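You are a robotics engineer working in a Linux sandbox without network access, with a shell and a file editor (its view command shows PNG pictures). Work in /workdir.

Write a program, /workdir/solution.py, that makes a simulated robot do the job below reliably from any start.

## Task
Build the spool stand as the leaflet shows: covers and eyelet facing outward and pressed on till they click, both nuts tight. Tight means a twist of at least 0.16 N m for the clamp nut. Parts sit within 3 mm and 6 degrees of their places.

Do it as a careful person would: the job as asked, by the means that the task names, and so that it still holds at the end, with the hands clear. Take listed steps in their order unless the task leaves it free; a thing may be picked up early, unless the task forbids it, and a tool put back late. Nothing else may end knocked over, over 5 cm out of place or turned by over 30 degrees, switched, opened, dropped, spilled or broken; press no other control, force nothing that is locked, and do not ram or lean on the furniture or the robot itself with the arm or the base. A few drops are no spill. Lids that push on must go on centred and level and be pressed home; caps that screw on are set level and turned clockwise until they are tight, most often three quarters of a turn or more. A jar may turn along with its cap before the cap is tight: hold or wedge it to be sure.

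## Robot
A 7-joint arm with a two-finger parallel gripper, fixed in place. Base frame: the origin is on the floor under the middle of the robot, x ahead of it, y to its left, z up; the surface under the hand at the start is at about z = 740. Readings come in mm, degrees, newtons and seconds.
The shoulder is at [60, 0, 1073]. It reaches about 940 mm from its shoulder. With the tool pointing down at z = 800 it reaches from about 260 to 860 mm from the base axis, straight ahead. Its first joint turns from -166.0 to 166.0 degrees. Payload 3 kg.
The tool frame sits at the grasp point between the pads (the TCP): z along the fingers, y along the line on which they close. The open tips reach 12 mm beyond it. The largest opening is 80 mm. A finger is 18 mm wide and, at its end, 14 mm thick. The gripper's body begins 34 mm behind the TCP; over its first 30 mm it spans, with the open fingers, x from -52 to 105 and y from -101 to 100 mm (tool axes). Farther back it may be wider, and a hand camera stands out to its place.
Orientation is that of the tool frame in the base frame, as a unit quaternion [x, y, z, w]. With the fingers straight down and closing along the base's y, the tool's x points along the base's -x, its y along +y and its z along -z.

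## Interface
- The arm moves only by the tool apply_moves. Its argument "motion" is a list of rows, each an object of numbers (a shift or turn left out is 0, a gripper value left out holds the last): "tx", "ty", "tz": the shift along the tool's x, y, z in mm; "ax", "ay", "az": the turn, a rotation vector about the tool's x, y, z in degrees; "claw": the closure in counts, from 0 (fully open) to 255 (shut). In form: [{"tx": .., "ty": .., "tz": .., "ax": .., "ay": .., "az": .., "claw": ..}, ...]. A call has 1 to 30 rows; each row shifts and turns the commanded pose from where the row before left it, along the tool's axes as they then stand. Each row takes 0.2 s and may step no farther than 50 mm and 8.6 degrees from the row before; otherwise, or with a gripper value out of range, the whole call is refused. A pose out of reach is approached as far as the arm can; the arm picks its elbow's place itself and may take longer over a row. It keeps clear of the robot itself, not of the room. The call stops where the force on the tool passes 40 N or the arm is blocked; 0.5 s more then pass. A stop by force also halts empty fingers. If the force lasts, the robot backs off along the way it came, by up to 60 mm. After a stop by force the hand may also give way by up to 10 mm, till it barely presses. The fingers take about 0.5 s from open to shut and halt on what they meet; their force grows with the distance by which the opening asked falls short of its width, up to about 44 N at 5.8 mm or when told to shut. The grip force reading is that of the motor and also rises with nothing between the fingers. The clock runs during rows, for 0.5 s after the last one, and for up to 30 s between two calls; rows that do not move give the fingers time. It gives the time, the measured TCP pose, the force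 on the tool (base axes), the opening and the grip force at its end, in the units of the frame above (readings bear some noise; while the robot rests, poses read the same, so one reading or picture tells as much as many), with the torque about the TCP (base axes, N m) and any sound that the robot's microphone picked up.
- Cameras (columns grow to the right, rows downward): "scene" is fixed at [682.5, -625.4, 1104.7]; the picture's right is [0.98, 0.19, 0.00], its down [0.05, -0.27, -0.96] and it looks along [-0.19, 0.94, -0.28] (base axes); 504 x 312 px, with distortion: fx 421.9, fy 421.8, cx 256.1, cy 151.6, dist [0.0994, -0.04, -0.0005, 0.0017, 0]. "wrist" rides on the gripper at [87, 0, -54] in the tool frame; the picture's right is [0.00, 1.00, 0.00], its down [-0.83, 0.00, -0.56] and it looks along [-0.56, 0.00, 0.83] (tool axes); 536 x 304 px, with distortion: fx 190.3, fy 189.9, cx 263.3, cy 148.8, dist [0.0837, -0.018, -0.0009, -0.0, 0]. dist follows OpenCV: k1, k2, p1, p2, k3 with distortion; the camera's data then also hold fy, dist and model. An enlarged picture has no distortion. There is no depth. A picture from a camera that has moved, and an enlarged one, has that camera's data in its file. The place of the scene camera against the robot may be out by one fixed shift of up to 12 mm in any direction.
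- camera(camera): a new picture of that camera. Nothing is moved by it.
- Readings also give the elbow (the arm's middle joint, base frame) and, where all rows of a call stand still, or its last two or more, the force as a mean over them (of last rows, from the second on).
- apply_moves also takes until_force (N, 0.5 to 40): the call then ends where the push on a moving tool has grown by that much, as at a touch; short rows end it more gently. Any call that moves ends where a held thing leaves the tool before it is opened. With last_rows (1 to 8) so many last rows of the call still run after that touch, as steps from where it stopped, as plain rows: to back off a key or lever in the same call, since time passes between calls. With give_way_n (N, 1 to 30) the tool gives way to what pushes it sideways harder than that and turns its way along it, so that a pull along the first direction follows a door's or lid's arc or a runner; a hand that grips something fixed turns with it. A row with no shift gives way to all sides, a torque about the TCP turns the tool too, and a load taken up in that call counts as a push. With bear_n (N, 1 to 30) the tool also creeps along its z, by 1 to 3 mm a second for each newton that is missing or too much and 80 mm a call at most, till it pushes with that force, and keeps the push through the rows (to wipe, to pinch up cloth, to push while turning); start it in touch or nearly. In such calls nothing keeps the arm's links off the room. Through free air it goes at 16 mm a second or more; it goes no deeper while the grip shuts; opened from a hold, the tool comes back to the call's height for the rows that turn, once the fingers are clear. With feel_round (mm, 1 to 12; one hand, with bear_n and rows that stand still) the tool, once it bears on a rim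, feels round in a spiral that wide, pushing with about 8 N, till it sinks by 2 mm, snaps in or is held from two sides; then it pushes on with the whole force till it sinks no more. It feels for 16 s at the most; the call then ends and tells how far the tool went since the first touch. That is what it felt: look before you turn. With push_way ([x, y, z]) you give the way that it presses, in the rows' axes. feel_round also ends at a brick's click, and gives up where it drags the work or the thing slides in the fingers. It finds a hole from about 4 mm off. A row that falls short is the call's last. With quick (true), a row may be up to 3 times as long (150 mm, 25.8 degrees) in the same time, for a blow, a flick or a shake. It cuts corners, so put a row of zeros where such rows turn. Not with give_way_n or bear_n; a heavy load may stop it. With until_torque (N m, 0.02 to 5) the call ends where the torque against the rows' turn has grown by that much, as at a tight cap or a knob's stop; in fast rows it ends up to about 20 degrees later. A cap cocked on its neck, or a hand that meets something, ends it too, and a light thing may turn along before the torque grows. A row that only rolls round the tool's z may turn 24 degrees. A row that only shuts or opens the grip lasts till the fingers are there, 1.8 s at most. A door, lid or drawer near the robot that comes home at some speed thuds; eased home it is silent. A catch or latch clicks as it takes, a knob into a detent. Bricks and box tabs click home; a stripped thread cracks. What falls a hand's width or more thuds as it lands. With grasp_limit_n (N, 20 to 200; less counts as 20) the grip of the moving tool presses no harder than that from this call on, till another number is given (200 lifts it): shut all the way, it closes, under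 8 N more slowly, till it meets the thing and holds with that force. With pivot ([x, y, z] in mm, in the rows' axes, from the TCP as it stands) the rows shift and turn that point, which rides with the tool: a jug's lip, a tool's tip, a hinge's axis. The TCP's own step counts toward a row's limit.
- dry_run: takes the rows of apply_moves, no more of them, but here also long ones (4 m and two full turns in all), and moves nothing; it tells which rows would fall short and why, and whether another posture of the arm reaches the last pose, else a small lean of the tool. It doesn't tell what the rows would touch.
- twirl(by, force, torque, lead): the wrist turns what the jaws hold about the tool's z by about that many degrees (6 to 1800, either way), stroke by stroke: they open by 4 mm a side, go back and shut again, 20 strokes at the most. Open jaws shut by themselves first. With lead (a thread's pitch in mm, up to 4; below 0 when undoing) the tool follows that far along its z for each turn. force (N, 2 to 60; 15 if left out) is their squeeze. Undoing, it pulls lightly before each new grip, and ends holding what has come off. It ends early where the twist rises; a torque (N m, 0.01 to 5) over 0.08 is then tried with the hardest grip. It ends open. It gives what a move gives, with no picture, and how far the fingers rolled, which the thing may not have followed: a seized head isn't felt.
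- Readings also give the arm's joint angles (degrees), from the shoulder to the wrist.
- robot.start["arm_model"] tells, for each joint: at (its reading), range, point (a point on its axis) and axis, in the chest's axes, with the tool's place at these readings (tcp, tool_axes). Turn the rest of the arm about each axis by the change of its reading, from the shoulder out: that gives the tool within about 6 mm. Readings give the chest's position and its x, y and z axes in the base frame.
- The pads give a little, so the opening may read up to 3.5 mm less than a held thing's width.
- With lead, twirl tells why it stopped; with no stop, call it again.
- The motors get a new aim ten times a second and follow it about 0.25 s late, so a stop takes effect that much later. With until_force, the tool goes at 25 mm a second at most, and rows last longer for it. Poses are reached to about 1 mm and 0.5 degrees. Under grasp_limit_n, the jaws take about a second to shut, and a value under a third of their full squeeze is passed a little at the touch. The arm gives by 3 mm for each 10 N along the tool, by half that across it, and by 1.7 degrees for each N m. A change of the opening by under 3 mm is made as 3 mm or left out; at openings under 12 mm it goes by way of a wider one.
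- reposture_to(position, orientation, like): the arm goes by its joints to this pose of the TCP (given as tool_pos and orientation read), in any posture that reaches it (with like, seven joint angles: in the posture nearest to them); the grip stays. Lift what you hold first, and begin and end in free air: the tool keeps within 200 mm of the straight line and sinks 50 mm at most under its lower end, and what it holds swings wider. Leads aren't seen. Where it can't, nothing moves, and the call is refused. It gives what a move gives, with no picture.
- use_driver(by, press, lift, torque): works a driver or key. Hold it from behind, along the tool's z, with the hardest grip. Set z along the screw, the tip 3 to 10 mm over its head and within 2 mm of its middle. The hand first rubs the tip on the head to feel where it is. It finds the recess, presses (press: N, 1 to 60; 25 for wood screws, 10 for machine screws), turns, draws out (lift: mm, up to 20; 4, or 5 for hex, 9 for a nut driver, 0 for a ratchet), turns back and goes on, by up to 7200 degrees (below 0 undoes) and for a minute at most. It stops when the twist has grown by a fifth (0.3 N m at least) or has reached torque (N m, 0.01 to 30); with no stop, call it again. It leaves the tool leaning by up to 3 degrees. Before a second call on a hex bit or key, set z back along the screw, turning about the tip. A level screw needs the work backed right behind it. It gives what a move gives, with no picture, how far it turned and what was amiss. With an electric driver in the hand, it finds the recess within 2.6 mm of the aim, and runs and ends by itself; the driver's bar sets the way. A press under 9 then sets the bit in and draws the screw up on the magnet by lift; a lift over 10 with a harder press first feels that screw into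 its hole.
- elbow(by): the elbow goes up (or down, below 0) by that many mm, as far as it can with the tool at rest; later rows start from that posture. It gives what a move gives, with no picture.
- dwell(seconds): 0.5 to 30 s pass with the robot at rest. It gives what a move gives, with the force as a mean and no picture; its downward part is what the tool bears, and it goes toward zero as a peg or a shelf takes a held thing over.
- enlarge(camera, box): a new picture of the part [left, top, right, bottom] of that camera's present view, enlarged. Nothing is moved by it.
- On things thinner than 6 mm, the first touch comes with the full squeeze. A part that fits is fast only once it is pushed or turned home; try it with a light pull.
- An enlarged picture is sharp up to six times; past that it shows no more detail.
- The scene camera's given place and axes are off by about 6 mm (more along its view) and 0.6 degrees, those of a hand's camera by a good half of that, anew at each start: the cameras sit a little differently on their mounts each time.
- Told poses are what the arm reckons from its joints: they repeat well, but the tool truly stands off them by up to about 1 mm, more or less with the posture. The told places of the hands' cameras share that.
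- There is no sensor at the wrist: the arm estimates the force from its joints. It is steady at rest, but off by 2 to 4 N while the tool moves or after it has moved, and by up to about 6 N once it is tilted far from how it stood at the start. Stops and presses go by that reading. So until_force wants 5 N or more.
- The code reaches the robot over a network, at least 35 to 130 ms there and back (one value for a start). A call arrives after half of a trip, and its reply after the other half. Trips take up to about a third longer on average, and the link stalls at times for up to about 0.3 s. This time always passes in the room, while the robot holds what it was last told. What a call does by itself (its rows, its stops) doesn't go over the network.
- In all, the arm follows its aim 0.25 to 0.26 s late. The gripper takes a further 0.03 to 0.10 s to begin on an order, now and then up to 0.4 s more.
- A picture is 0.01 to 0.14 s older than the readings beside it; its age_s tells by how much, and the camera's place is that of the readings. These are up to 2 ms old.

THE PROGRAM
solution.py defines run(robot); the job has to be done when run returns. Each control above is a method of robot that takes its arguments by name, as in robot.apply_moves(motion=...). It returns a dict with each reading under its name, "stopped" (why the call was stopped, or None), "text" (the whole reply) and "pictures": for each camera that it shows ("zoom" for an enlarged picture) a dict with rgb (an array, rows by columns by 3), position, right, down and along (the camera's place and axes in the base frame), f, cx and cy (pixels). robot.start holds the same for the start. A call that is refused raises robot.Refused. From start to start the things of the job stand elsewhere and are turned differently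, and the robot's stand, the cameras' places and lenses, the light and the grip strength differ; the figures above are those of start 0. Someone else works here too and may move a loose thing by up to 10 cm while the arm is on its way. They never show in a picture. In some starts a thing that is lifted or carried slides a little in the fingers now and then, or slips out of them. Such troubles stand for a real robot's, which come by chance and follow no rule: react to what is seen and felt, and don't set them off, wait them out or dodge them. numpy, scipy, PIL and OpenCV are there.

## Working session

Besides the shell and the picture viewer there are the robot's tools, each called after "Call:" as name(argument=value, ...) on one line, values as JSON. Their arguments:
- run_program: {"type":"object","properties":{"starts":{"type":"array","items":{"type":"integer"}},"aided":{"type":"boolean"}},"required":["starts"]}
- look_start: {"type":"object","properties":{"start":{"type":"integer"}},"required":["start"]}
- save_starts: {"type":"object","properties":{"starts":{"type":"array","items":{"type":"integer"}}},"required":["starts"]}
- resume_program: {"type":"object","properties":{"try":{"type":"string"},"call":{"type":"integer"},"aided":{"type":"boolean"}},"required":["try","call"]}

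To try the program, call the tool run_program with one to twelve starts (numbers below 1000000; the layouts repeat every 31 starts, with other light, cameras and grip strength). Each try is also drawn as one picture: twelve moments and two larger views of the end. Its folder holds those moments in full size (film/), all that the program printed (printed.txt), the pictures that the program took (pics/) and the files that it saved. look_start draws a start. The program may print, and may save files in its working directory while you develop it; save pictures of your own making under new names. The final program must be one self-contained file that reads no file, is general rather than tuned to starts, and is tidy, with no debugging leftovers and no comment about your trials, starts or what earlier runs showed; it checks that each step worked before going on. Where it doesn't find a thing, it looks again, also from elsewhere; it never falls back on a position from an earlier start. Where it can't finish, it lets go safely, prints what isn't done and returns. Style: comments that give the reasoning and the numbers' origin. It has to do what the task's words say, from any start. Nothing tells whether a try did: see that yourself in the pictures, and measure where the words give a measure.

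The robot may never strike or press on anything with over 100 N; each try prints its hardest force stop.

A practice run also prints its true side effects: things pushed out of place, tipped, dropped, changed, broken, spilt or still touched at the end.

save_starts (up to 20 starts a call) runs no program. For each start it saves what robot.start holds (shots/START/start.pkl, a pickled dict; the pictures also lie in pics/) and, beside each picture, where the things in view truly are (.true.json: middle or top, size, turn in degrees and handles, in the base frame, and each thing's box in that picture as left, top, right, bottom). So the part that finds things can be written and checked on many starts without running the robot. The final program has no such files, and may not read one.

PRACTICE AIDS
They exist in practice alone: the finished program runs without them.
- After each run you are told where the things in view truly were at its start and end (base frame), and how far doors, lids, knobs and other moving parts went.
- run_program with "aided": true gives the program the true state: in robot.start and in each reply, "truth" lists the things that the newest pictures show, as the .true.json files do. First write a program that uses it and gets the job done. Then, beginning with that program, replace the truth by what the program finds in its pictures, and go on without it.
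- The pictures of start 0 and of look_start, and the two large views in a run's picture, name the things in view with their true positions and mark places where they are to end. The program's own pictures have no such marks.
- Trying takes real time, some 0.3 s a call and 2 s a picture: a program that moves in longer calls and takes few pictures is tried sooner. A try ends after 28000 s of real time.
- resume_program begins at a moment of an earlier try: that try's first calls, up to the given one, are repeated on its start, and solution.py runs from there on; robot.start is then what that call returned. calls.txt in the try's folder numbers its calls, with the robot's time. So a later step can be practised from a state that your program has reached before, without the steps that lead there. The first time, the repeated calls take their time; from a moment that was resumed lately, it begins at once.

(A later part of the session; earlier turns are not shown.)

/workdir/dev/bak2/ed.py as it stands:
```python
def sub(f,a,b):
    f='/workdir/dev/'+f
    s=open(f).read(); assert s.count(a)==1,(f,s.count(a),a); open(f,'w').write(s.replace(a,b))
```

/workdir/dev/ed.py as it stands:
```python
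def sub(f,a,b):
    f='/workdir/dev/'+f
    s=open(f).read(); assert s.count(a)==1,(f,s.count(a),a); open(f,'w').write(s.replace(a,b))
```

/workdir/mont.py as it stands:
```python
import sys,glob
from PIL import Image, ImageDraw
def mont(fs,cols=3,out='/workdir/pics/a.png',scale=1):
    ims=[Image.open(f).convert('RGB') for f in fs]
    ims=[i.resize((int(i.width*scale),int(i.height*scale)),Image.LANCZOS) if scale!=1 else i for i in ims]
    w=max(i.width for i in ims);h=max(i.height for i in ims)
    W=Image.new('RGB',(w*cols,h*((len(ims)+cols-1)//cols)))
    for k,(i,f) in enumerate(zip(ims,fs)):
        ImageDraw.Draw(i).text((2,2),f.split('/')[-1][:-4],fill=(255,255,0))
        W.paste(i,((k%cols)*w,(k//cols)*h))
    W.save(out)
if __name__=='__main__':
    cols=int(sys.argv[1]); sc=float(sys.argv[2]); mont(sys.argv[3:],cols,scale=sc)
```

```bash
cd /workdir/dev; cat j_job.py
```

```text
from i_hand import *  # build:drop


# ---------------------------------------------------------------- the leaflet's steps

class Seat:
    """A place in the stand.

    host: the seat of the part that carries it, or None on the base. local: the part's pose there.
    way, depth: the direction in the part's frame along which it goes in, and how far.
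    short: how far before the seat it halts under a light push. finish: what then makes it fast.
    """

    def __init__(self, kind, host, local, way, depth, short=0.0, finish=None):
        self.kind = next(k for k in KINDS if k.name == kind)
        self.host, self.local, self.way, self.depth = host, local, way, depth
        self.short, self.finish = short, finish
        self.part, self.done, self.misses = None, False, 0


class Builder(Hand):
    def __init__(self, robot):
        super().__init__(robot)
        sides = (1, -1)
        rails = [Seat("rail", None, pose(axes(y=Z, z=s * X), (s * 21.4, 0, PLATE)), -Y, 12)
                 for s in sides]
        # The pads are wider than a bearing and meet the rail just before it does.
        bearings = [Seat("bearing", rail, pose(p=(s * PIN_X, PIN_Y, 5.15)), -Z, 12.85, 1.5)
                    for rail in rails for s in sides]
        # A cover is squeezed near its middle, where the rail is thick enough to back it.
        press_cover = functools.partial(self.squeeze, point=(15, 27, 9.3), thick=18.5)
        covers = [Seat("cover", rail, pose(p=(0, 12.4, 13.25)), -Z, 4.75, 1.5, press_cover)
                  for rail in rails]
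        bar = Seat("bar", None, pose(p=SHOULDER * Z), -Z, STUD_TOP - SHOULDER)
        # The thread takes when a nut is 6 mm above the bar.
        nuts = [Seat("nut", None, pose(p=(s * POST_X, 0, SHOULDER + 8)), -Z, 12, 6, self.tighten)
                for s in sides]
        guide = Seat("guide", None, pose(axes(y=Z, z=-Y), (0, SOCKET_Y + 5, PLATE)), -Y, 12)
        press_eyelet = functools.partial(self.squeeze, point=(0, 48, 9.2), thick=19)
        eyelet = Seat("eyelet", guide, pose(p=(0, 45, 2.9)), -Z, 7.1, 1.5, press_eyelet)
        self.seats = rails + bearings + covers + [bar] + nuts + [guide, eyelet]

    def build(self):
        """Fills the seats in the leaflet's order, going back to any that a part has left."""
        setbacks = collections.Counter()
        while seat := next((s for s in self.seats if not s.done), None):
            step = seat if self.surveyed else "survey"
            try:
                if step is seat:
                    MARK(self, seat)  # build:dev
                    self.fill(seat)
                else:
                    self.survey()
            except (Setback, self.robot.Refused) as setback:
                LOG('SETBACK', setback)  # build:dev
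                setbacks[step] += 1
                if setbacks[step] == (10 if step is seat else 3):
                    raise
                with contextlib.suppress(Setback, self.robot.Refused):
                    self.recover()

    def withdraw(self):
        """Sets down whatever is still held, and lifts the hand clear."""
        def set_down():
            if self.held:
                self.put_away()

        def last_resort():
            if self.held:
                self.arm.nudge((TABLE - self.arm.place[2]) * Z, step=5, until_force=6)
                self.let_go()

        def lift():
            self.arm.nudge(max(0, TABLE + 160 - self.arm.place[2]) * Z, step=20)

        self.bumped = False
        for step in (self.recover, set_down, self.get_out, last_resort, lift):
            with contextlib.suppress(Setback, self.robot.Refused):
                step()

    def fill(self, seat):
        if seat.part is None:
            if seat.kind.name == "cover" and not self.held:
                # Once the cover has clicked on there is no getting at the bearings.
                self.confirm([s for s in self.seats if s.host is seat.host and s.done])
            self.insert(seat)
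        if seat.finish:
            seat.finish(seat)
        self.confirm([seat])
        seat.done = True

    # ---- where things belong

    def home(self, seat, lean=0.0):
        """The part's pose in its seat, with the rail or guide that carries it leaning inward."""
        return (self.leaning(seat.host, lean) if seat.host else self.base) @ seat.local

    def leaning(self, seat, lean):
        """A rail or guide tipped inward in its socket, about the middle of its foot."""
        T = seat.part.pose
        return turned(T, turn(-T[:3, 0], lean - np.degrees(np.arcsin(T[2, 2]))), apply(T, 5 * Y))

    def locate_host(self, seat):
        """Looks at the base, and at the rail or guide, which have play in their sockets."""
        view = self.locate_base(self.home(seat)[:3, 3])
        if seat.host:
            part = seat.host.part
            T, quality = best_fit(part.shape, [self.leaning(seat.host, a) for a in (-2.5, 0, 2.5)], [view],
                                  (0.4, 0.15, 0.7, 1.5, 0.5, 0.3), (1.5, 1, 0.7, 0.5),
                                  self.screens(part), part.pose[:3, :3])
            LOG('  host', round(quality, 2), (apply(inverse(part.pose) @ T, seat.local[:3, 3]) - seat.local[:3, 3]).round(2), rotation_vector((inverse(self.home(seat.host)) @ T)[:3, :3]).round(1))  # build:dev
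            SHOW('host', view, [(part.shape, T), (BASE, self.base)], self.screens(part))  # build:dev
            KEEP('host', view, kind=part.kind.name, T=T, base=self.base, tool=self.arm.pose, opening=self.arm.opening)  # build:dev
            if quality < 0.3:
                seat.host.done = False
                raise Setback(f"the {part.kind.name} isn't in its place")
            part.pose, part.seat = T, inverse(self.base) @ T
        return view

    def confirm(self, seats):
        """Looks whether these parts, all on one side, are in their seats; in doubt, from elsewhere."""
        if self.held:
            self.put_away()
        middle = np.mean([apply(self.home(s), s.kind.shape.middle) for s in seats], axis=0)
        # An end of the bar or a nut shows from any side, the others best from outside.
        faced = seats[0].kind.built_up is Y
        out = self.home(seats[0])[:3, 2] if faced else -middle
        asides = np.arange(-80, 81, 20) if faced else np.arange(-180, 180, 20)
        tools = np.array([pose(upright(heading(-out) + a), (*middle[:2], TABLE + 100)) for a in asides])
        cost = (self.planner().hand_cost(tools) + faced * (asides / 50) ** 2
                + [swing(T, self.arm.pose) / 200 for T in tools])
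        for _ in range(2):
            self.travel(tools[cost.argmin()], 80)
            cost += 20 * (abs(wrap(asides - asides[cost.argmin()])) < 40)
            self.locate_host(seats[0])
            # A bearing that is still on its pin gets pushed home by the cover.
            astray = {seat: off for seat in seats
                      if (off := self.sight(seat)) > (7 if seat.kind.name == "bearing" else 2.5)}
            if not (seats := list(astray)):
                return
        for seat, off in astray.items():
            seat.done = False
            if np.isinf(off) or not seat.finish:
                self.vacate(seat)
        raise Setback(f"the {seats[0].kind.name} isn't in its seat")

    def sight(self, seat):
        """How far a part is seen to be from its seat; infinite if it isn't seen at all."""
        part, shape = seat.part, seat.kind.shape
        home = seat.host.part.pose @ seat.local if seat.host else self.home(seat)
        way = home[:3, :3] @ seat.way
        view = self.close_up(apply(home, shape.hull), 10)
        fits = [fit(shape, shifted(home, -out * way), [view], (0.5, 0.5, 0.5, 1.5, 1, 1),
                    (1.5, 1, 0.7, 0.5), self.screens(part), home[:3, :3])
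                for out in np.arange(0, seat.depth, 2)]
        offs = [np.linalg.norm(apply(T, shape.middle) - apply(home, shape.middle)) for T, _ in fits]
        # The arm has felt it go in, so a place farther out has to fit clearly better.
        best = np.argmax([quality - 0.12 * (off > 2.5) for (_, quality), off in zip(fits, offs)])
        T, quality = fits[best]
        LOG('  confirm', seat.kind.name, round(quality, 2), (apply(inverse(home) @ T, shape.middle) - shape.middle).round(1), rotation_vector((inverse(home) @ T)[:3, :3]).round(1))  # build:dev
        SHOW('confirm', view, [(shape, T)], self.screens(part))  # build:dev
        KEEP('confirm', view, kind=part.kind.name, T=T, home=home, tool=self.arm.pose, opening=self.arm.opening)  # build:dev
        if quality < 0.4:
            return np.inf
        part.pose, part.seat = T, inverse(self.base) @ T
        return offs[best]

    def vacate(self, seat):
        for other in self.seats:
            if other.part and other.host is seat:
                self.vacate(other)
        self.forget(seat.part)
        seat.part, seat.done = None, False

    # ---- building in

    def insert(self, seat):
        """Fetches a part, slides it in as far as it goes under a light push, and lets go."""
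        arm, kind = self.arm, seat.kind
        spins = [pose(turn(Z, a)) for a in range(0, 360, 15 if kind.name == "nut" else 360)]
        goals = self.home(seat) @ np.array(spins)
        part = self.fetch(kind, goals)
        spin = spins[self.planner(part).hand_cost(goals @ self.grasp.tool, 2).argmin()]
        way = self.home(seat)[:3, :3] @ seat.way
        self.travel(shifted(self.home(seat) @ spin @ self.grasp.tool, 42 * Z - (seat.depth + 4) * way))
        self.inspect()
        if not self.grasp.final:
            raise Setback(f"the {kind.name} has slid in the fingers")
        self.locate_host(seat)
        # A rail or guide tips 2.5 degrees before its socket holds it, so the part comes at that lean.
        home = self.home(seat, 2.5)
        tool, way = home @ spin @ self.grasp.tool, home[:3, :3] @ seat.way
        self.approach(shifted(tool, -(seat.depth + 4) * way), -Z, (12, 3, 0))
        arm.settle(shifted(tool, -(seat.depth + 3) * way), 0.4)
        self.way_out.insert(0, arm.place)
        LOG('  before', ((arm.place - tool[:3, 3]) @ tool[:3, :3]).round(2), rotation_vector(arm.pose[:3, :3] @ tool[:3, :3].T).round(2), arm.joints)  # build:dev
        if not (self.slide_on if seat.host else self.lower_in)(seat, tool, way):
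            seat.misses += 1
            # A second miss suggests that the part doesn't lie in the fingers as it seems to.
            self.grasp.known = seat.misses % 2 == 1
            raise Setback(f"the {kind.name} didn't go in")
        self.let_go()
        seat.part = part
        part.pose = shifted(self.home(seat), -seat.short * way)
        part.seat = inverse(self.base) @ part.pose

    def lower_in(self, seat, tool, way):
        """Lowers the held part into a socket or over a stud; whether it got there."""
        left = self.creep(shifted(tool, 3 * way), way, 4, slack=3 + seat.short + 2) - 3
        LOG('  left', round(left, 2), round(self.push, 1))  # build:dev
        self.ease(way)
        return left < seat.short + 2.5

    def slide_on(self, seat, tool, way):
        """Slides the held part onto a rail or into the guide; whether it got there.

        These lean away under the lightest push, so the gap is judged by eye. They are let back
        upright before the fingers open, or they would spring back and throw the part off.
        """
        arm, height = self.arm, self.held.middle[2] - TABLE - PLATE - 5
        # The guide is the more yielding: beyond 2 N it jams the eyelet in its hole. It has some
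        # 4 degrees of play, so going back any farther would only draw the eyelet out again.
        limit, beyond, play = (2, 0.3, 3.5) if seat.kind.name == "eyelet" else (3.5, 1.5, 1)
        across = np.cross(way, Z)
        for aside in (0 * Z, -Z, Z, across, -across):
            aim = shifted(tool, 0.9 * aside)
            if aside.any():
                arm.nudge((tool[:3, 3] - arm.place - (seat.depth + 2) * way) @ way * way, step=2)
                arm.settle(shifted(aim, -(seat.depth + 2) * way), 0.4)
            left = self.creep(shifted(aim, beyond * way), way, limit) - beyond
            lean, gap = self.gap(seat)
            LOG('  left', round(left, 2), round(self.push, 1), 'lean', round(lean, 1), 'gap', round(gap, 1))  # build:dev
            # A bearing that is more than half on stays there, and the cover takes it home.
            if gap < (4.5 if seat.kind.name == "bearing" else seat.short + 1.7):
                arm.settle(shifted(arm.pose, -height * np.radians(np.clip(lean - play, 0, 8)) * way), 0.4)
                self.carry()
                LOG('  eased', np.round(self.gap(seat), 1), self.arm.force)  # build:dev
                return True
        return False

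    def gap(self, seat):
        """How far the rail or guide leans inward, and how far the held part is from home on it."""
        host = seat.host.part
        view = self.close_up(np.vstack([apply(p.pose, p.shape.hull) for p in (host, self.held)]))
        T, quality = best_fit(host.shape, [self.leaning(seat.host, a) for a in range(-2, 15, 2)], [view],
                              (0.3, 0.15, 0.4, 1.2, 0.7, 0.3), (1, 0.7, 0.5), self.screens(host),
                              host.pose[:3, :3])
        SHOW('gap', view, [(host.shape, T), (self.held.shape, self.held.pose)], self.screens(host))  # build:dev
        LOG('   gap fit', round(quality, 2))  # build:dev
        middle = apply(inverse(T @ seat.local), self.held.middle) - seat.kind.shape.middle
        return np.degrees(np.arcsin(T[2, 2])), middle[2]

    def squeeze(self, seat, point, thick):
        """Presses a push fit home between the jaws: the stand is too light to push against.

        point: the TCP in the frame of the rail or guide. thick: the two together, once home.
        """
        def tools():
            T = seat.host.part.pose
            # Where the leaflet is near, the hand has to lean away from it a little.
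            return np.array([pose(turn(T[:3, 0], -lean) @ axes(y=s * level(T[:3, 2]), z=-Z), apply(T, point))
                             for lean in (0, 5, 10) for s in (1, -1)])

        arm = self.arm
        cost = self.planner().hand_cost(tools(), 1) + np.repeat((0, 5, 10), 2)
        if np.isinf(cost).all():
            raise Setback(f"no room to press the {seat.kind.name} on")
        self.travel(shifted(tools()[cost.argmin()], 50 * Z), thick + 16)
        self.locate_host(seat)
        self.approach(tools()[cost.argmin()], -Z, (10, 0))
        clicks = arm.clicks
        for opening in (thick + 7, thick + 3.5, thick, 0):
            squeezed = arm.jaws(opening)
            LOG('  squeeze', opening, arm.opening, arm.reply['grasp_force'], arm.force, arm.clicks)  # build:dev
        for opening in (thick + 4, thick + 12):
            arm.jaws(opening)
        self.get_out()
        if squeezed < thick - 3:
            self.vacate(seat)
            raise Setback(f"the {seat.kind.name} has fallen off")
        # With no click, it must have clicked already: the catch holds it 1.4 mm farther out.
        if arm.clicks == clicks and squeezed > thick + 0.6:
            raise Setback(f"the {seat.kind.name} didn't click")

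    def tighten(self, seat):
        """Screws a nut down till the twist has thrice risen to 0.2 N m, a quarter over what is asked.

        The reading is rough, so a last stroke follows in which the pads slip on the knurl under
        the hardest grip. That takes 0.2 to 0.3 N m, too little to harm the thread.
        """
        arm = self.arm
        # The tips stay 5 mm over the bar, and so clear the cover's slope as they come round.
        place = self.home(seat)[:3, 3] + (TIP + 5) * Z
        tools = np.array([pose(upright(-yaw), place) for yaw in range(0, 360, 5)])
        tools = tools[np.argsort(arm.reach.posture(tools)[3])]
        free = ndimage.label(self.planner(seat.part).hand_cost(tools) < 14)[0]
        arc = tools[free == np.bincount(free, minlength=2)[1:].argmax() + 1][1:-1]
        # A twirl may swing either way from where it begins, so that is the middle of the free arc.
        stroke = min(5 * (len(arc) // 2), 150)
        if stroke < 30:
            raise Setback("no room to turn the nut")
        self.travel(shifted(arc[len(arc) // 2], 25 * Z), 30)
        self.locate_base(place)
        start = pose(arc[len(arc) // 2][:3, :3], self.home(seat)[:3, 3] + (TIP + 5) * Z)
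        self.approach(start, -Z, (8, 0))
        stops = 0
        # The nut needs five and a half turns; after nine, only slipping pads can be the reason.
        for _ in range(9 * 360 // stroke):
            arm.settle(start, 0.5)
            if not 19 < arm.jaws(0) < 26:
                arm.jaws(32)
                self.vacate(seat)
                raise Setback("the nut isn't on its stud")
            # Its own sideways pull has centred the fingers on the nut.
            start[:2, 3] += 0.5 * (arm.place - start[:3, 3])[:2]
            if stops == 3:
                break
            arm.read(self.robot.twirl(by=stroke, force=15, torque=0.2, lead=1))
            stops += "twist" in str(arm.reply["stopped"])
            LOG('  twirl', stroke, arm.reply.get('fingers rolled'), arm.reply.get('strokes'), stops, arm.opening, arm.force, arm.place, arm.joints)  # build:dev
            arm.jaws(31)
            self.move(arm.sweep(arm.pose, start))
        arm.jaws(0)
        arm.send([{"az": 6.0}] * (min(stroke, 60) // 6) + [{"tz": 0}] * 2)
        LOG('  slip', arm.torque, arm.reply['grasp_force'])  # build:dev
        arm.jaws(31)
        self.get_out()
```

```bash
cd /workdir/dev; cat show.sh tr.py mk.py e5.py z_dev.py x0.py t_state.py t_lib.py; ls ../runs/033_start4 | head -30
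```

```text
#!/bin/bash
awk -v a=$2 -v b=$3 '{c=substr($2,2)+0} c>=a && c<=b' /workdir/runs/$1/log.txt | grep -v ' seed ' | sed 's/stopped in row \([0-9]*\): the force on the tool changed by as much.*/FORCE row \1/' | cut -d' ' -f2- | cut -c1-${4:-150}
import ast,sys
run,kind,a,b=sys.argv[1],sys.argv[2],int(sys.argv[3]),int(sys.argv[4]); last=None
for l in open(f'/workdir/runs/{run}/truth.txt'):
    c,L=l.split(' ',1)
    if a<=int(c)<=b:
        r=[t[1:] for t in ast.literal_eval(L) if t[0] in kind.split(',')]
        key=[tuple(x//2 for x in t) for t in r]
        if key!=last: print(c,' '.join(str(list(t)).replace(',','') for t in r))
        last=key
# mk.py LAST [run k]
import sys,base64,pickle,zlib,subprocess
last=int(sys.argv[1]); st=''
if len(sys.argv)>2:
    b=open(f'/workdir/runs/{sys.argv[2]}/state_{sys.argv[3]}.bin','rb').read(); st=base64.b64encode(b).decode()
    print('resume at call',pickle.loads(zlib.decompress(b))['call'])
open('/workdir/dev/cfg.py','w').write(f'LAST={last}\nSTATE={st!r}\n')
subprocess.run(['python3','/workdir/dev/build.py','cfg.py','x0.py','e5.py'])
def run(robot):
    import traceback
    robot,c=restore(robot)
    try:
        c.build()
        c.withdraw()
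        LOG('DONE',round(time.time()-_T[1])); print('done')
    except Enough: pass
    except Exception as e:
        LOG(traceback.format_exc()[-700:]); print('failed',repr(e),[s.done for s in c.seats].index(False))
import pickle, time, base64, zlib
import numpy as np
np.set_printoptions(suppress=True, linewidth=200)
_LOG = []
_T = [0, time.time(), 0]
def LOG(*a):
    s = ' '.join(str(x) for x in a).replace('array', '').replace('np.float64', '')
    s = ' '.join(s.split()).replace('([', '[').replace('])', ']').replace('[ ', '[').replace(' ]', ']').replace(' ,', ',').replace('-0.,', '0,').replace('-0. ', '0 ').replace('-0.]', '0]').replace('.,', ',').replace('. ', ' ').replace('.]', ']').replace(',', '')
    try:
        with open('log.txt', 'a') as f: f.write(f'{_T[0]:.0f} #{_T[2]} {s}\n')
    except OSError: pass
def NOTE(r):
    _T[0] = r['t']
    extra = {k: v for k, v in r.items() if k not in ('stopped', 'text', 't', 'tool_pos', 'orientation', 'ft_force', 'wrist_torque', 'opening', 'grasp_force', 'joint angles', 'elbow', 'chest position', 'chest axes', 'arm_model', 'pictures', 'truth', 'mean force', "joints allow a turn about the tool's z of")}
    extra = {k: v for k, v in extra.items() if not k.startswith('stopped') and 'its own' not in k}
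    st = r['stopped']
    if st and 'by as much as was asked' in st: st = None
    if st or extra: LOG('   !', st, extra or '', r['ft_force'])
class Counting:
    def __init__(s, robot): s.r = robot; s.start = robot.start; s.Refused = robot.Refused
    def __getattr__(s, n):
        f = getattr(s.r, n)
        def call(**k):
            _T[2] += 1
            r = f(**k)
            if n == 'enlarge' and r.get('truth'):
                L = [(t['name'].split()[-1], *(int(x) for x in t['centre']), int(t['yaw']), t['tilt']) for t in r['truth'] if 'yaw' in t and 'tilt' in t and 'centre' in t]
                with open('truth.txt', 'a') as o: o.write(f'{_T[2]} {L}\n')
            return r
        return call

def SHOW(tag, view, things, screens=()):
    import cv2
    im = (255 * (view.rgb / 255.) ** .6).astype(np.uint8)
    im = cv2.resize(im, None, fx=1.5, fy=1.5, interpolation=cv2.INTER_CUBIC)
    for k, (S, T) in enumerate(things):
        for p in view.visible_edges(S, T, screens)[1]:
            cv2.circle(im, tuple(np.round((p + .5) * 1.5 - .5).astype(int)), 1, [(255, 0, 0), (0, 255, 255), (255, 255, 0)][k % 3], -1)
    cv2.imwrite(f'ov{_T[2]:04d}_{tag}.jpg', im[..., ::-1])
def KEEP(tag, view, **k):
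    pic = dict(rgb=view.rgb, f=view.f, cx=view.centre[0], cy=view.centre[1], position=view.told[:3, 3], right=view.told[:3, 0], down=view.told[:3, 1], along=view.told[:3, 2])
    import cv2
    pic['rgb'] = cv2.imencode('.png', view.rgb)[1]
    with open('keep.pkl', 'ab') as f: pickle.dump(dict(tag=tag, call=_T[2], pic=pic, mount=np.linalg.inv(view.told) @ view.pose, **k), f)

def TRACE(*a):
    try:
        with open('trace.txt', 'a') as f: f.write(f'{_T[0]:.0f} #{_T[2]} ' + ' '.join(str(x) for x in a) + '\n')
    except OSError: pass
class Enough(Exception): pass
_START = [None]
def MARK(c, seat):
    k = c.seats.index(seat)
    if not c.held and not c.way_out:
        c.arm.send([{'tz': 0}])
        idx = {id(p): i for i, p in enumerate(c.parts)}
        S = dict(start=_START[0], mount=c.mount, grey=c.grey, boards=c.boards, base=c.base, leaflet=c.leaflet, parts=[(p.kind.name, p.pose, p.seat) for p in c.parts],
                 seats=[(idx.get(id(s.part)), s.done) for s in c.seats], last_seen={k.name: v for k, v in c.last_seen.items()}, fixed=c.fixed.z.astype(np.float16), rests=c.rests.z.astype(np.float16), camera=c.camera, lens=c.lens, frame=c.frame, call=_T[2])
        open(f'state_{_T[2]}.bin', 'wb').write(zlib.compress(pickle.dumps(S)))
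    LOG('STEP', k, seat.kind.name, round(time.time() - _T[1]))
    if k >= LAST: raise Enough
def restore(robot):
    robot=Counting(robot); KIND={k.name:k for k in KINDS}
    if not STATE:
        start={k:v for k,v in robot.start.items() if k not in ('pictures','truth')}
        start['pictures']={'wrist':{**robot.start['pictures']['wrist'],'rgb':robot.start['pictures']['wrist']['rgb']*0}}
        _START[0]=start
        return robot,Builder(robot)
    S=pickle.loads(zlib.decompress(base64.b64decode(STATE))); start=_START[0]=S['start']; _T[2]=S['call']
    robot.start={**start,**{k:v for k,v in robot.start.items() if k!='pictures'}}
    c=Builder(robot)
    for n in 'mount grey boards base leaflet camera lens frame'.split(): setattr(c,n,S[n])
    c.fixed=Heights(S['fixed'].astype(np.float32)); c.rests=Heights(S['rests'].astype(np.float32))
    for n,T,seat in S['parts']:
        c.parts.append(Part(KIND[n],T)); c.parts[-1].seat=seat
    if 'built' in S: S['seats']=[(i,True) for i in S['built'].values()]
    for s,(i,done) in zip(c.seats,S['seats']): s.part,s.done=None if i is None else c.parts[i],done
    c.last_seen={KIND[k]:v for k,v in S.get('last_seen',{}).items()}
    c.surveyed=True
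    return robot,c
def truth(robot,c,name,near=70):
    r=robot.enlarge(camera='wrist',box=[130,50,400,204])
    return [(t['centre'],t['yaw'],t['tilt']) for t in r.get('truth',[]) if name in t['name'] and np.linalg.norm(np.array(t['centre'])-c.arm.place)<near]
import sys,pickle,zlib,types,glob,time
import numpy as np
sys.path.insert(0,'/workdir/dev')
import z_dev
from j_job import *
import d_arm,e_find,h_cell,i_hand,j_job
np.set_printoptions(suppress=True,linewidth=200,precision=2)
class R:
    class Refused(Exception): pass
def load(run,call=None):
    if call is None: call=max(int(f.split('_')[-1][:-4]) for f in glob.glob(f'/workdir/runs/{run}/state_*.bin'))
    S=pickle.loads(zlib.decompress(open(f'/workdir/runs/{run}/state_{call}.bin','rb').read()))
    r=R(); r.start=S['start']; c=Builder(r); KIND={k.name:k for k in KINDS}
    for n in 'mount grey boards base leaflet camera lens frame'.split(): setattr(c,n,S[n])
    c.fixed=Heights(S['fixed'].astype(np.float32)); c.rests=Heights(S['rests'].astype(np.float32))
    for n,T,seat in S['parts']:
        c.parts.append(Part(KIND[n],T)); c.parts[-1].seat=seat
    for s,(i,done) in zip(c.seats,S['seats']): s.part,s.done=None if i is None else c.parts[i],done
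    return c
def drawmap(c,out='/workdir/pics/a.png',extra=None):
    h=np.maximum(c.heights().z,c.rests.z)
    im=cv2.applyColorMap(np.clip((h-740)*4,0,255).astype(np.uint8),cv2.COLORMAP_TURBO)
    im=im[100:620,350:900][::-1,::-1]
    cv2.imwrite(out,cv2.resize(im,None,fx=1.6,fy=1.6,interpolation=cv2.INTER_NEAREST))
import pickle,json,sys,time,glob
from PIL import Image
from h_cell import *
from rect import H,V,save,g
KN={k.name:k for k in KINDS}
def pic(run,n):
    f=glob.glob(f'/workdir/runs/{run}/pics/{n:03d}_*.png')[0]
    d=json.load(open(f[:-3]+'json')); d['rgb']=np.array(Image.open(f).convert('RGB')); return d
def overlay(v,L,sc=1,gam=.7,screens=()):
    im=cv2.resize(g(v.rgb,gam),None,fx=sc,fy=sc,interpolation=cv2.INTER_CUBIC)
    for S,T in L:
        for p in v.visible_edges(S,T,screens)[1]: cv2.circle(im,tuple(np.round((p+.5)*sc-.5).astype(int)),1,(255,0,0) if S is not EYELET else (0,255,255),-1)
    return im
def kept(run,tag=None,kind=None):
    out=[]
    with open(f'/workdir/runs/{run}/keep.pkl','rb') as f:
        while True:
            try: d=pickle.load(f)
            except EOFError: break
            if tag in (None,d['tag']) and kind in (None,d.get('kind')):
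                d['pic']['rgb']=cv2.imdecode(d['pic']['rgb'],1); v=View(d['pic'],d['mount'])
                if 'tool' in d: v.add_screen(fingers(round(d['opening'])),d['tool'],1.2)
                d['view']=v; d['run']=run; out.append(d)
    return out
calls.txt
film
film.png
keep.pkl
log.txt
ov0048_locate.jpg
ov0058_inspect.jpg
ov0071_locate.jpg
ov0081_inspect.jpg
ov0094_locate.jpg
ov0104_inspect.jpg
ov0136_confirm.jpg
ov0139_locate.jpg
ov0149_inspect.jpg
ov0160_locate.jpg
ov0171_inspect.jpg
ov0184_locate.jpg
ov0194_inspect.jpg
ov0226_confirm.jpg
ov0230_locate.jpg
ov0240_inspect.jpg
ov0254_locate.jpg
ov0264_inspect.jpg
ov0265_host.jpg
ov0285_gap.jpg
ov0292_gap.jpg
ov0298_host.jpg
ov0299_confirm.jpg
ov0303_locate.jpg
ov0315_locate.jpg
```

```bash
cd /workdir/dev; ./show.sh 033_start4 270 495 200
```

```text
#271 before [16.21 -0.07 0.17] [0.02 -0.22 -0.04] [8.9 51 30.1 92.7 -37.6 45.4 -86.9]
#285 gap fit 0.84
#285 left 1.36 4.8 lean 3.7 gap 1.5
#292 gap fit 0.83
#292 eased [2.6 2.9] [0.7 -0.5 -2.2]
#298 base 0.79 [-0.18 0 -0.13] [0.04 -0.06 0.06] 740.04
#298 host 0.73 [0.33 -0.12 0.86] [2.1 0.1 -0.1]
#299 confirm bearing 0.98 [0 -0.3 0.4] [0.2 -0.2 0]
#300 STEP 3 bearing 1017
#300 plan bearing 6.1 w 21.8 tcp [0 6.5 11] z [0 -0.81 -0.59] cam 0.81 to ([645 201 759] [0 1 0])
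#303 locate bearing 5 0.85 [0.4 -0.8 0] [397.5 463.7 755] [0 0 1]
#304 ! stopped in row 1: the force on the tool passed its limit at 113 N (the readings are from after the stop); the commanded pose is now the measured one {'stops so far': '1 the hardest at 113 N'} [
#304 SETBACK stopped in row 1: the force on the tool passed its limit at 113 N (the readings are from after the stop); the commanded pose is now the measured one
#305 ! None {'stops so far': '1 the hardest at 113 N'} [-0.5 0.0 0.3]
#306 ! None {'stops so far': '1 the hardest at 113 N'} [2.1 -1.1 -2.0]
#312 ! None {'stops so far': '1 the hardest at 113 N'} [2.1 -1.1 -2.0]
#312 STEP 3 bearing 1041
#312 plan bearing 8.8 w 21.8 tcp [0 4.5 12] z [0 -0.54 -0.84] cam -0.54 to ([230 560 759] [0 1 0])
#313 ! None {'stops so far': '1 the hardest at 113 N'} [2.1 -1.1 -2.0]
#314 ! None {'stops so far': '1 the hardest at 113 N'} [0.3 -0.1 -1.8]
#315 locate bearing 5 0.95 [-1 0.1 0] [728.9 175.8 755] [0 0 1]
#316 ! None {'stops so far': '1 the hardest at 113 N'} [1.0 0.4 -1.3]
#317 ! None {'stops so far': '1 the hardest at 113 N'} [2.2 -0.7 -1.2]
#318 ! None {'stops so far': '1 the hardest at 113 N'} [2.4 -0.6 -2.0]
#319 ! None {'stops so far': '1 the hardest at 113 N'} [1.0 0.0 -0.1]
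#320 ! None {'stops so far': '1 the hardest at 113 N'} [0.6 1.4 -0.8]
#321 ! None {'stops so far': '1 the hardest at 113 N'} [0.6 0.9 -0.6]
#321 grip -1.2 36.1 [-0.38 -0.72 0.37] [0 0.2 -0.5] [0.6 0.9 -0.6] [-18.8 66.4 37.6 75.4 -5.8 60.2 -113.5]
#322 ! None {'stops so far': '1 the hardest at 113 N'} [1.9 0.1 -2.9]
#323 ! None {'stops so far': '1 the hardest at 113 N'} [1.9 0.4 -3.3]
#324 ! None {'stops so far': '1 the hardest at 113 N'} [0.2 -0.7 -0.4]
#325 inspect 0.95 0.99 0.8 [([-0.2 0 -0.1] [0 1.5 0]) ([1.5 0 -2.4] [0.1 0.6 0])]
#326 ! None {'stops so far': '1 the hardest at 113 N'} [0.4 1.5 0.0]
#327 ! None {'stops so far': '1 the hardest at 113 N'} [1.2 0.5 0.7]
#328 ! None {'stops so far': '1 the hardest at 113 N'} [1.4 -0.5 0.9]
#329 ! None {'stops so far': '1 the hardest at 113 N'} [1.4 -0.5 1.0]
#330 ! None {'stops so far': '1 the hardest at 113 N'} [1.7 -0.2 0.2]
#331 ! None {'stops so far': '1 the hardest at 113 N'} [2.1 0.5 -0.3]
#332 ! None {'stops so far': '1 the hardest at 113 N'} [2.4 0.8 2.3]
#333 ! None {'stops so far': '1 the hardest at 113 N'} [2.3 -0.4 6.1]
#334 ! None {'stops so far': '1 the hardest at 113 N'} [2.4 0.4 3.5]
#334 put [0.18 0.09 -0.92] [0.1 0 -0.1] [117.5 54 -33.3 104 -32 53.4 -45.6]
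#335 ! None {'stops so far': '1 the hardest at 113 N'} [1.8 0.9 3.0]
#336 ! None {'stops so far': '1 the hardest at 113 N'} [1.6 -1.7 -0.7]
#337 ! None {'stops so far': '1 the hardest at 113 N'} [0.4 -1.2 -2.1]
#337 plan bearing 0.5 w 21.8 tcp [0 6.5 7] z [0 -1 0] cam 0.0 to None
#338 ! None {'stops so far': '1 the hardest at 113 N'} [0.4 -1.3 -2.0]
#339 ! None {'stops so far': '1 the hardest at 113 N'} [1.3 -0.2 -1.9]
#340 locate bearing 5 0.98 [1.2 3.4 0.2] [227.9 564.5 759] [0 1 0]
#341 ! None {'stops so far': '1 the hardest at 113 N'} [1.1 -1.7 -0.3]
#342 ! None {'stops so far': '1 the hardest at 113 N'} [-0.4 -0.9 1.5]
#343 ! None {'stops so far': '1 the hardest at 113 N'} [-0.1 0.7 0.9]
#344 ! None {'stops so far': '1 the hardest at 113 N'} [1.9 1.5 0.8]
#345 ! None {'stops so far': '1 the hardest at 113 N'} [2.3 0.6 0.2]
#346 ! None {'stops so far': '1 the hardest at 113 N'} [1.5 0.2 0.0]
#346 grip -1.2 35.8 [-0.66 0.05 -0.2] [0 0.2 -0.3] [1.5 0.2 0] [109.8 44.5 -34.9 113.9 44 35.5 63]
#347 ! None {'stops so far': '1 the hardest at 113 N'} [1.3 -1.8 -1.4]
#348 ! None {'stops so far': '1 the hardest at 113 N'} [1.7 -0.7 -1.6]
#349 ! None {'stops so far': '1 the hardest at 113 N'} [-0.1 -0.8 -0.7]
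#350 inspect 0.68 0.95 0.6 [([0.1 0 0.3] [0 -0.8 0]) ([0.5 -0.1 0.7] [0 0.9 0])]
#351 base 0.81 [0.2 0.18 0.3] [0.05 0.06 0.02] 740.34
#351 host 0.69 [-0.14 0.32 0.03] [2.1 0 -0.1]
#352 ! None {'stops so far': '1 the hardest at 113 N'} [1.7 1.8 1.3]
#353 ! None {'stops so far': '1 the hardest at 113 N'} [0.8 -0.8 0.8]
#354 ! None {'stops so far': '1 the hardest at 113 N'} [0.0 0.4 1.1]
#355 ! None {'stops so far': '1 the hardest at 113 N'} [-1.0 -0.7 -0.5]
#356 ! None {'stops so far': '1 the hardest at 113 N'} [0.2 -1.3 -1.3]
#357 ! None {'stops so far': '1 the hardest at 113 N'} [0.7 -1.0 -1.2]
#358 ! None {'stops so far': '1 the hardest at 113 N'} [0.7 -1.0 -1.2]
#358 before [15.6 -0.22 -0.2] [0.09 -0.3 0.18] [47.5 36.1 -15.1 114.2 13.9 30.6 -120.6]
#359 ! None {'stops so far': '1 the hardest at 113 N'} [0.6 -0.9 -1.3]
#360 ! None {'stops so far': '1 the hardest at 113 N'} [1.6 -0.7 -0.9]
#361 ! None {'stops so far': '1 the hardest at 113 N'} [2.5 -0.3 -0.9]
#362 ! None {'stops so far': '1 the hardest at 113 N'} [3.2 -0.6 -0.6]
#363 ! None {'stops so far': '1 the hardest at 113 N'} [3.4 -1.1 -1.6]
#364 ! None {'stops so far': '1 the hardest at 113 N'} [3.0 -2.4 -1.7]
#365 ! None {'stops so far': '1 the hardest at 113 N'} [2.7 -2.5 -1.1]
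#366 ! None {'stops so far': '1 the hardest at 113 N'} [3.4 -1.6 -1.1]
#367 ! None {'stops so far': '1 the hardest at 113 N'} [2.8 -1.9 -0.9]
#368 ! None {'stops so far': '1 the hardest at 113 N'} [3.0 -2.7 0.0]
#369 ! None {'stops so far': '1 the hardest at 113 N'} [3.0 -1.7 -0.8]
#370 ! None {'stops so far': '1 the hardest at 113 N'} [3.6 -0.8 -1.1]
#371 ! None {'stops so far': '1 the hardest at 113 N'} [3.6 -2.1 -1.7]
#372 ! None {'stops so far': '1 the hardest at 113 N'} [5.0 -2.0 -1.3]
#373 gap fit 0.66
#373 left 0.75 4.2 lean 5.3 gap 2.9
#374 ! None {'stops so far': '1 the hardest at 113 N'} [2.8 -1.5 -0.7]
#375 ! None {'stops so far': '1 the hardest at 113 N'} [0.5 -0.1 -1.4]
#376 ! None {'stops so far': '1 the hardest at 113 N'} [0.8 0.5 -2.1]
#377 ! None {'stops so far': '1 the hardest at 113 N'} [0.8 0.5 -2.2]
#378 gap fit 0.5
#378 eased [2 2.8] [0.8 0.5 -2.2]
#379 ! None {'stops so far': '1 the hardest at 113 N'} [0.5 -0.1 -1.7]
#380 ! None {'stops so far': '1 the hardest at 113 N'} [0.1 0.4 -1.7]
#381 ! None {'stops so far': '1 the hardest at 113 N'} [0.8 0.6 -0.8]
#382 ! None {'stops so far': '1 the hardest at 113 N'} [0.9 0.6 -0.7]
#383 ! None {'stops so far': '1 the hardest at 113 N'} [1.4 -2.4 -1.2]
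#384 base 0.85 [0.05 0 -0.13] [-0.06 -0.09 0] 740.21
#384 host 0.75 [-0.02 0.22 0.15] [2 0 -0.1]
#385 confirm bearing 0.95 [-0.1 0 1.9] [0.5 0.1 0]
#386 ! None {'stops so far': '1 the hardest at 113 N'} [1.5 -2.4 -1.2]
#386 STEP 4 bearing 1228
#386 plan bearing 6.9 w 21.8 tcp [0 5 11.5] z [0 -0.59 -0.81] cam -0.59 to ([762 30 759] [0 1 0])
#387 ! None {'stops so far': '1 the hardest at 113 N'} [1.5 -2.5 -1.2]
#388 ! None {'stops so far': '1 the hardest at 113 N'} [0.6 -1.4 -1.2]
#389 locate bearing 5 0.99 [-1.1 -0.3 0] [358.8 504.9 755] [0 0 1]
#390 ! None {'stops so far': '1 the hardest at 113 N'} [0.5 -0.4 -1.6]
#391 ! None {'stops so far': '1 the hardest at 113 N'} [0.9 -1.0 -1.6]
#392 ! None {'stops so far': '1 the hardest at 113 N'} [2.1 0.2 -0.4]
#393 ! None {'stops so far': '1 the hardest at 113 N'} [3.1 -0.1 0.4]
#394 ! None {'stops so far': '1 the hardest at 113 N'} [2.6 1.1 1.2]
#395 ! None {'stops so far': '1 the hardest at 113 N'} [2.6 1.5 3.7]
#395 grip -0.9 36.1 [-0.21 0.29 -0.71] [0.3 -0.4 0.2] [2.6 1.5 3.7] [42.1 38.8 11.4 115 55.6 36.1 -132.5]
#396 ! None {'stops so far': '1 the hardest at 113 N'} [2.2 0.1 -3.8]
#397 ! None {'stops so far': '1 the hardest at 113 N'} [1.9 -0.8 -1.9]
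#398 ! None {'stops so far': '1 the hardest at 113 N'} [-0.1 0.5 -3.6]
#399 ! None {'stops so far': '1 the hardest at 113 N'} [0.9 0.1 -0.9]
#400 inspect 0.83 0.99 0.2 [([-0.3 0 -0.5] [0 -0.3 0]) ([-0.3 0 -0.8] [0 1.1 0])]
#401 ! None {'stops so far': '1 the hardest at 113 N'} [0.9 -0.3 -2.1]
#402 ! None {'stops so far': '1 the hardest at 113 N'} [1.9 0.7 -1.4]
#403 ! None {'stops so far': '1 the hardest at 113 N'} [1.9 0.5 -1.2]
#404 ! None {'stops so far': '1 the hardest at 113 N'} [1.5 0.2 -0.7]
#405 ! None {'stops so far': '1 the hardest at 113 N'} [1.1 0.6 -0.2]
#406 ! None {'stops so far': '1 the hardest at 113 N'} [1.5 1.2 0.7]
#407 ! None {'stops so far': '1 the hardest at 113 N'} [1.5 1.4 1.9]
#408 ! None {'stops so far': '1 the hardest at 113 N'} [1.3 1.0 -0.3]
#408 put [0.15 -0.12 -0.23] [0.1 -0.3 0] [1.6 60.2 -15.8 79 75.1 73.3 44]
#409 ! None {'stops so far': '1 the hardest at 113 N'} [1.4 0.9 -0.8]
#410 ! None {'stops so far': '1 the hardest at 113 N'} [0.7 -0.4 -3.2]
#411 ! None {'stops so far': '1 the hardest at 113 N'} [0.1 0.6 -2.5]
#411 plan bearing 0.3 w 21.8 tcp [0 6.5 7] z [0 -1 0] cam 0.0 to None
#412 ! None {'stops so far': '1 the hardest at 113 N'} [0.1 0.6 -2.6]
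#413 ! None {'stops so far': '1 the hardest at 113 N'} [0.1 -1.0 -0.4]
#414 locate bearing 5 0.98 [1 0.8 0.2] [762.3 27 759] [0 1 0]
#415 ! None {'stops so far': '1 the hardest at 113 N'} [-0.1 0.0 -0.9]
#416 ! None {'stops so far': '1 the hardest at 113 N'} [1.3 0.1 -0.1]
#417 ! None {'stops so far': '1 the hardest at 113 N'} [0.6 -1.3 1.6]
#418 ! None {'stops so far': '1 the hardest at 113 N'} [1.6 -0.1 0.0]
#419 ! None {'stops so far': '1 the hardest at 113 N'} [1.0 -0.6 -0.7]
#420 ! None {'stops so far': '1 the hardest at 113 N'} [1.1 -0.6 -0.7]
#420 grip -1.2 35.8 [-0.2 0.06 -0.2] [0 0 0] [1.1 -0.6 -0.7] [18.3 53.8 -19.6 86.4 23.1 43.9 -93.2]
#421 ! None {'stops so far': '1 the hardest at 113 N'} [0.8 1.8 -1.6]
#422 ! None {'stops so far': '1 the hardest at 113 N'} [0.0 -0.6 -1.6]
#423 ! None {'stops so far': '1 the hardest at 113 N'} [1.2 -1.5 -0.9]
#424 inspect 0.94 0.9 0.0 [([-0.4 0.3 -0.5] [0 -0.6 0]) ([-0.3 0.3 -0.6] [0 -1.1 0])]
#425 base 0.79 [0.77 -0.24 0.15] [-0.11 -0.14 0.01] 740.36
#425 host 0.69 [0.12 0.16 0.12] [1.1 0.1 0]
#426 ! None {'stops so far': '1 the hardest at 113 N'} [0.9 -1.0 0.2]
#427 ! None {'stops so far': '1 the hardest at 113 N'} [1.3 -0.4 0.4]
#428 ! None {'stops so far': '1 the hardest at 113 N'} [1.8 0.7 -0.2]
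#429 ! None {'stops so far': '1 the hardest at 113 N'} [1.3 1.1 0.1]
#430 ! None {'stops so far': '1 the hardest at 113 N'} [1.4 0.2 -1.2]
#431 ! None {'stops so far': '1 the hardest at 113 N'} [1.2 -2.1 -1.9]
#432 ! None {'stops so far': '1 the hardest at 113 N'} [1.2 -2.1 -1.6]
#432 before [16.13 -0.1 0.06] [-0.08 0.09 0.01] [77.9 40.3 -37.2 116.8 44.8 38.6 46.2]
#433 ! None {'stops so far': '1 the hardest at 113 N'} [0.8 -2.4 -0.7]
#434 ! None {'stops so far': '1 the hardest at 113 N'} [0.4 -2.0 0.0]
#435 ! None {'stops so far': '1 the hardest at 113 N'} [-0.1 -0.5 -0.4]
#436 ! None {'stops so far': '1 the hardest at 113 N'} [0.5 -0.2 -1.4]
#437 ! None {'stops so far': '1 the hardest at 113 N'} [0.7 1.0 -1.3]
#438 ! None {'stops so far': '1 the hardest at 113 N'} [1.5 0.8 -2.2]
#439 ! None {'stops so far': '1 the hardest at 113 N'} [0.9 1.3 -2.4]
#440 ! None {'stops so far': '1 the hardest at 113 N'} [0.6 0.2 -1.6]
#441 ! None {'stops so far': '1 the hardest at 113 N'} [0.6 0.2 -1.6]
#442 ! None {'stops so far': '1 the hardest at 113 N'} [-0.8 -0.6 -1.4]
#443 ! None {'stops so far': '1 the hardest at 113 N'} [-1.2 -5.1 -0.4]
#444 ! None {'stops so far': '1 the hardest at 113 N'} [-3.2 -4.2 -0.5]
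#445 ! None {'stops so far': '1 the hardest at 113 N'} [-3.1 -2.7 -0.4]
#446 ! None {'stops so far': '1 the hardest at 113 N'} [-6.0 -3.6 0.9]
#447 gap fit 0.86
#447 left 1.45 4.8 lean 4.2 gap 1.6
#448 ! None {'stops so far': '1 the hardest at 113 N'} [-3.7 -3.8 -0.1]
#449 ! None {'stops so far': '1 the hardest at 113 N'} [-3.4 -5.0 0.4]
#450 ! None {'stops so far': '1 the hardest at 113 N'} [-0.3 -3.4 -0.6]
#451 ! None {'stops so far': '1 the hardest at 113 N'} [-0.5 -2.0 -0.5]
#452 ! None {'stops so far': '1 the hardest at 113 N'} [-0.9 -2.6 -0.3]
#453 ! None {'stops so far': '1 the hardest at 113 N'} [-2.5 -4.3 0.0]
#454 gap fit 0.86
#454 eased [0.9 2.2] [-2.5 -4.3 0]
#455 ! None {'stops so far': '1 the hardest at 113 N'} [-0.6 -1.8 -1.2]
#456 ! None {'stops so far': '1 the hardest at 113 N'} [0.5 -1.2 -2.0]
#457 ! None {'stops so far': '1 the hardest at 113 N'} [1.8 0.6 -3.2]
#458 ! None {'stops so far': '1 the hardest at 113 N'} [1.3 -0.8 -3.6]
#459 ! None {'stops so far': '1 the hardest at 113 N'} [1.0 0.7 -2.4]
#460 base 0.87 [-0.18 0 -0.14] [0.04 0.07 -0.07] 740.22
#460 host 0.77 [0.06 -0.11 0.6] [1.7 0.1 0]
#461 confirm bearing 0.96 [0 -0.3 0.4] [-0.1 0 0]
#462 ! None {'stops so far': '1 the hardest at 113 N'} [0.9 0.7 -2.3]
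#462 STEP 5 bearing 1390
#462 plan bearing 7.5 w 21.8 tcp [0 5 14.5] z [0 -0.84 -0.54] cam 0.84 to ([626 194 759] [0 1 0])
#463 ! None {'stops so far': '1 the hardest at 113 N'} [0.9 0.7 -2.3]
#464 ! None {'stops so far': '1 the hardest at 113 N'} [1.0 1.0 -0.2]
#465 locate bearing 5 0.92 [0.3 -0.1 0] [397.8 463.6 755] [0 0 1]
#466 ! stopped in row 1: the force on the tool passed its limit at 107 N (the readings are from after the stop); the commanded pose is now the measured one {'stops so far': '2 the hardest at 113 N'} [
#466 SETBACK stopped in row 1: the force on the tool passed its limit at 107 N (the readings are from after the stop); the commanded pose is now the measured one
#467 ! None {'stops so far': '2 the hardest at 113 N'} [0.9 -0.1 -1.8]
#468 ! None {'stops so far': '2 the hardest at 113 N'} [1.0 -0.4 -0.9]
#474 ! None {'stops so far': '2 the hardest at 113 N'} [1.1 -0.5 -0.9]
#474 STEP 5 bearing 1415
#474 plan bearing 7.9 w 21.8 tcp [0 6 11] z [0 -0.78 -0.63] cam 0.78 to ([641 193 759] [0 1 0])
#475 ! None {'stops so far': '2 the hardest at 113 N'} [1.1 -0.5 -1.0]
#476 ! None {'stops so far': '2 the hardest at 113 N'} [1.7 2.1 0.0]
#477 locate bearing 5 0.85 [-0.5 -0.2 0] [397.3 463.4 755] [0 0 1]
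#478 ! stopped in row 1: the force on the tool passed its limit at 96 N (the readings are from after the stop); the commanded pose is now the measured one {'stops so far': '3 the hardest at 113 N'} [-
#478 SETBACK stopped in row 1: the force on the tool passed its limit at 96 N (the readings are from after the stop); the commanded pose is now the measured one
#479 ! None {'stops so far': '3 the hardest at 113 N'} [0.1 0.9 -1.5]
#480 ! None {'stops so far': '3 the hardest at 113 N'} [1.8 0.5 -2.0]
#486 ! None {'stops so far': '3 the hardest at 113 N'} [1.8 0.5 -2.0]
#486 STEP 5 bearing 1436
#486 plan bearing 8.0 w 21.8 tcp [0 6.5 11] z [0 -0.81 -0.59] cam 0.81 to ([626 194 759] [0 1 0])
#487 ! None {'stops so far': '3 the hardest at 113 N'} [1.7 0.5 -2.0]
#488 ! None {'stops so far': '3 the hardest at 113 N'} [0.6 0.5 3.0]
#489 locate bearing 5 0.87 [0.3 0 0] [397.6 463.4 755] [0 0 1]
#490 ! stopped in row 1: the force on the tool passed its limit at 115 N (the readings are from after the stop); the commanded pose is now the measured one {'stops so far': '4 the hardest at 115 N'} [
#490 SETBACK stopped in row 1: the force on the tool passed its limit at 115 N (the readings are from after the stop); the commanded pose is now the measured one
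#491 ! None {'stops so far': '4 the hardest at 115 N'} [0.0 0.9 0.2]
#492 ! None {'stops so far': '4 the hardest at 115 N'} [-0.2 0.7 -0.3]
```

```bash
cd /workdir/dev; cat > show.sh <<'EOF'
#!/bin/bash
awk -v a=$2 -v b=$3 '{c=substr($2,2)+0} c>=a && c<=b' /workdir/runs/$1/log.txt | grep -v ' seed ' | grep -v "! None {'stops so far': '[^']*'} " | sed 's/stopped in row \([0-9]*\): the force on the tool changed by as much.*/FORCE row \1/; s/(the readings are from.*//' | cut -d' ' -f2- | cut -c1-${4:-150}
EOF
python3 - <<'EOF'
from ed import sub
sub('z_dev.py',"and 'its own' not in k}","and 'its own' not in k and 'so far' not in k}")
EOF
grep -h "passed its limit" ../runs/033_*/log.txt | grep SETBACK | cut -c1-100; for r in ../runs/033_*; do echo $r $(grep -c "SETBACK.*passed its limit" $r/log.txt); done; sed -n 300,306p ../runs/033_start4/calls.txt | cut -c1-600; python3 ../mont.py 2 0.6 ../runs/033_start4/ov0303_locate.jpg ../runs/033_start4/ov0465_locate.jpg
```

```text
1050 #736 SETBACK stopped in row 1: the force on the tool passed its limit at 40 N (the readings are
466 #304 SETBACK stopped in row 1: the force on the tool passed its limit at 113 N (the readings are
670 #466 SETBACK stopped in row 1: the force on the tool passed its limit at 107 N (the readings are
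684 #478 SETBACK stopped in row 1: the force on the tool passed its limit at 96 N (the readings are 
698 #490 SETBACK stopped in row 1: the force on the tool passed its limit at 115 N (the readings are
../runs/033_start10 0
../runs/033_start12 1
../runs/033_start13 0
../runs/033_start14 0
../runs/033_start16 0
../runs/033_start19 0
../runs/033_start2 0
../runs/033_start4 4
../runs/033_start5 0
../runs/033_start7 0
../runs/033_start8 0
../runs/033_start9 0
300 455.8 s apply_moves
301 459.1 s apply_moves
302 465.1 s apply_moves
303 465.1 s enlarge
304 466.3 s apply_moves
305 467.5 s apply_moves
306 471.3 s apply_moves
```

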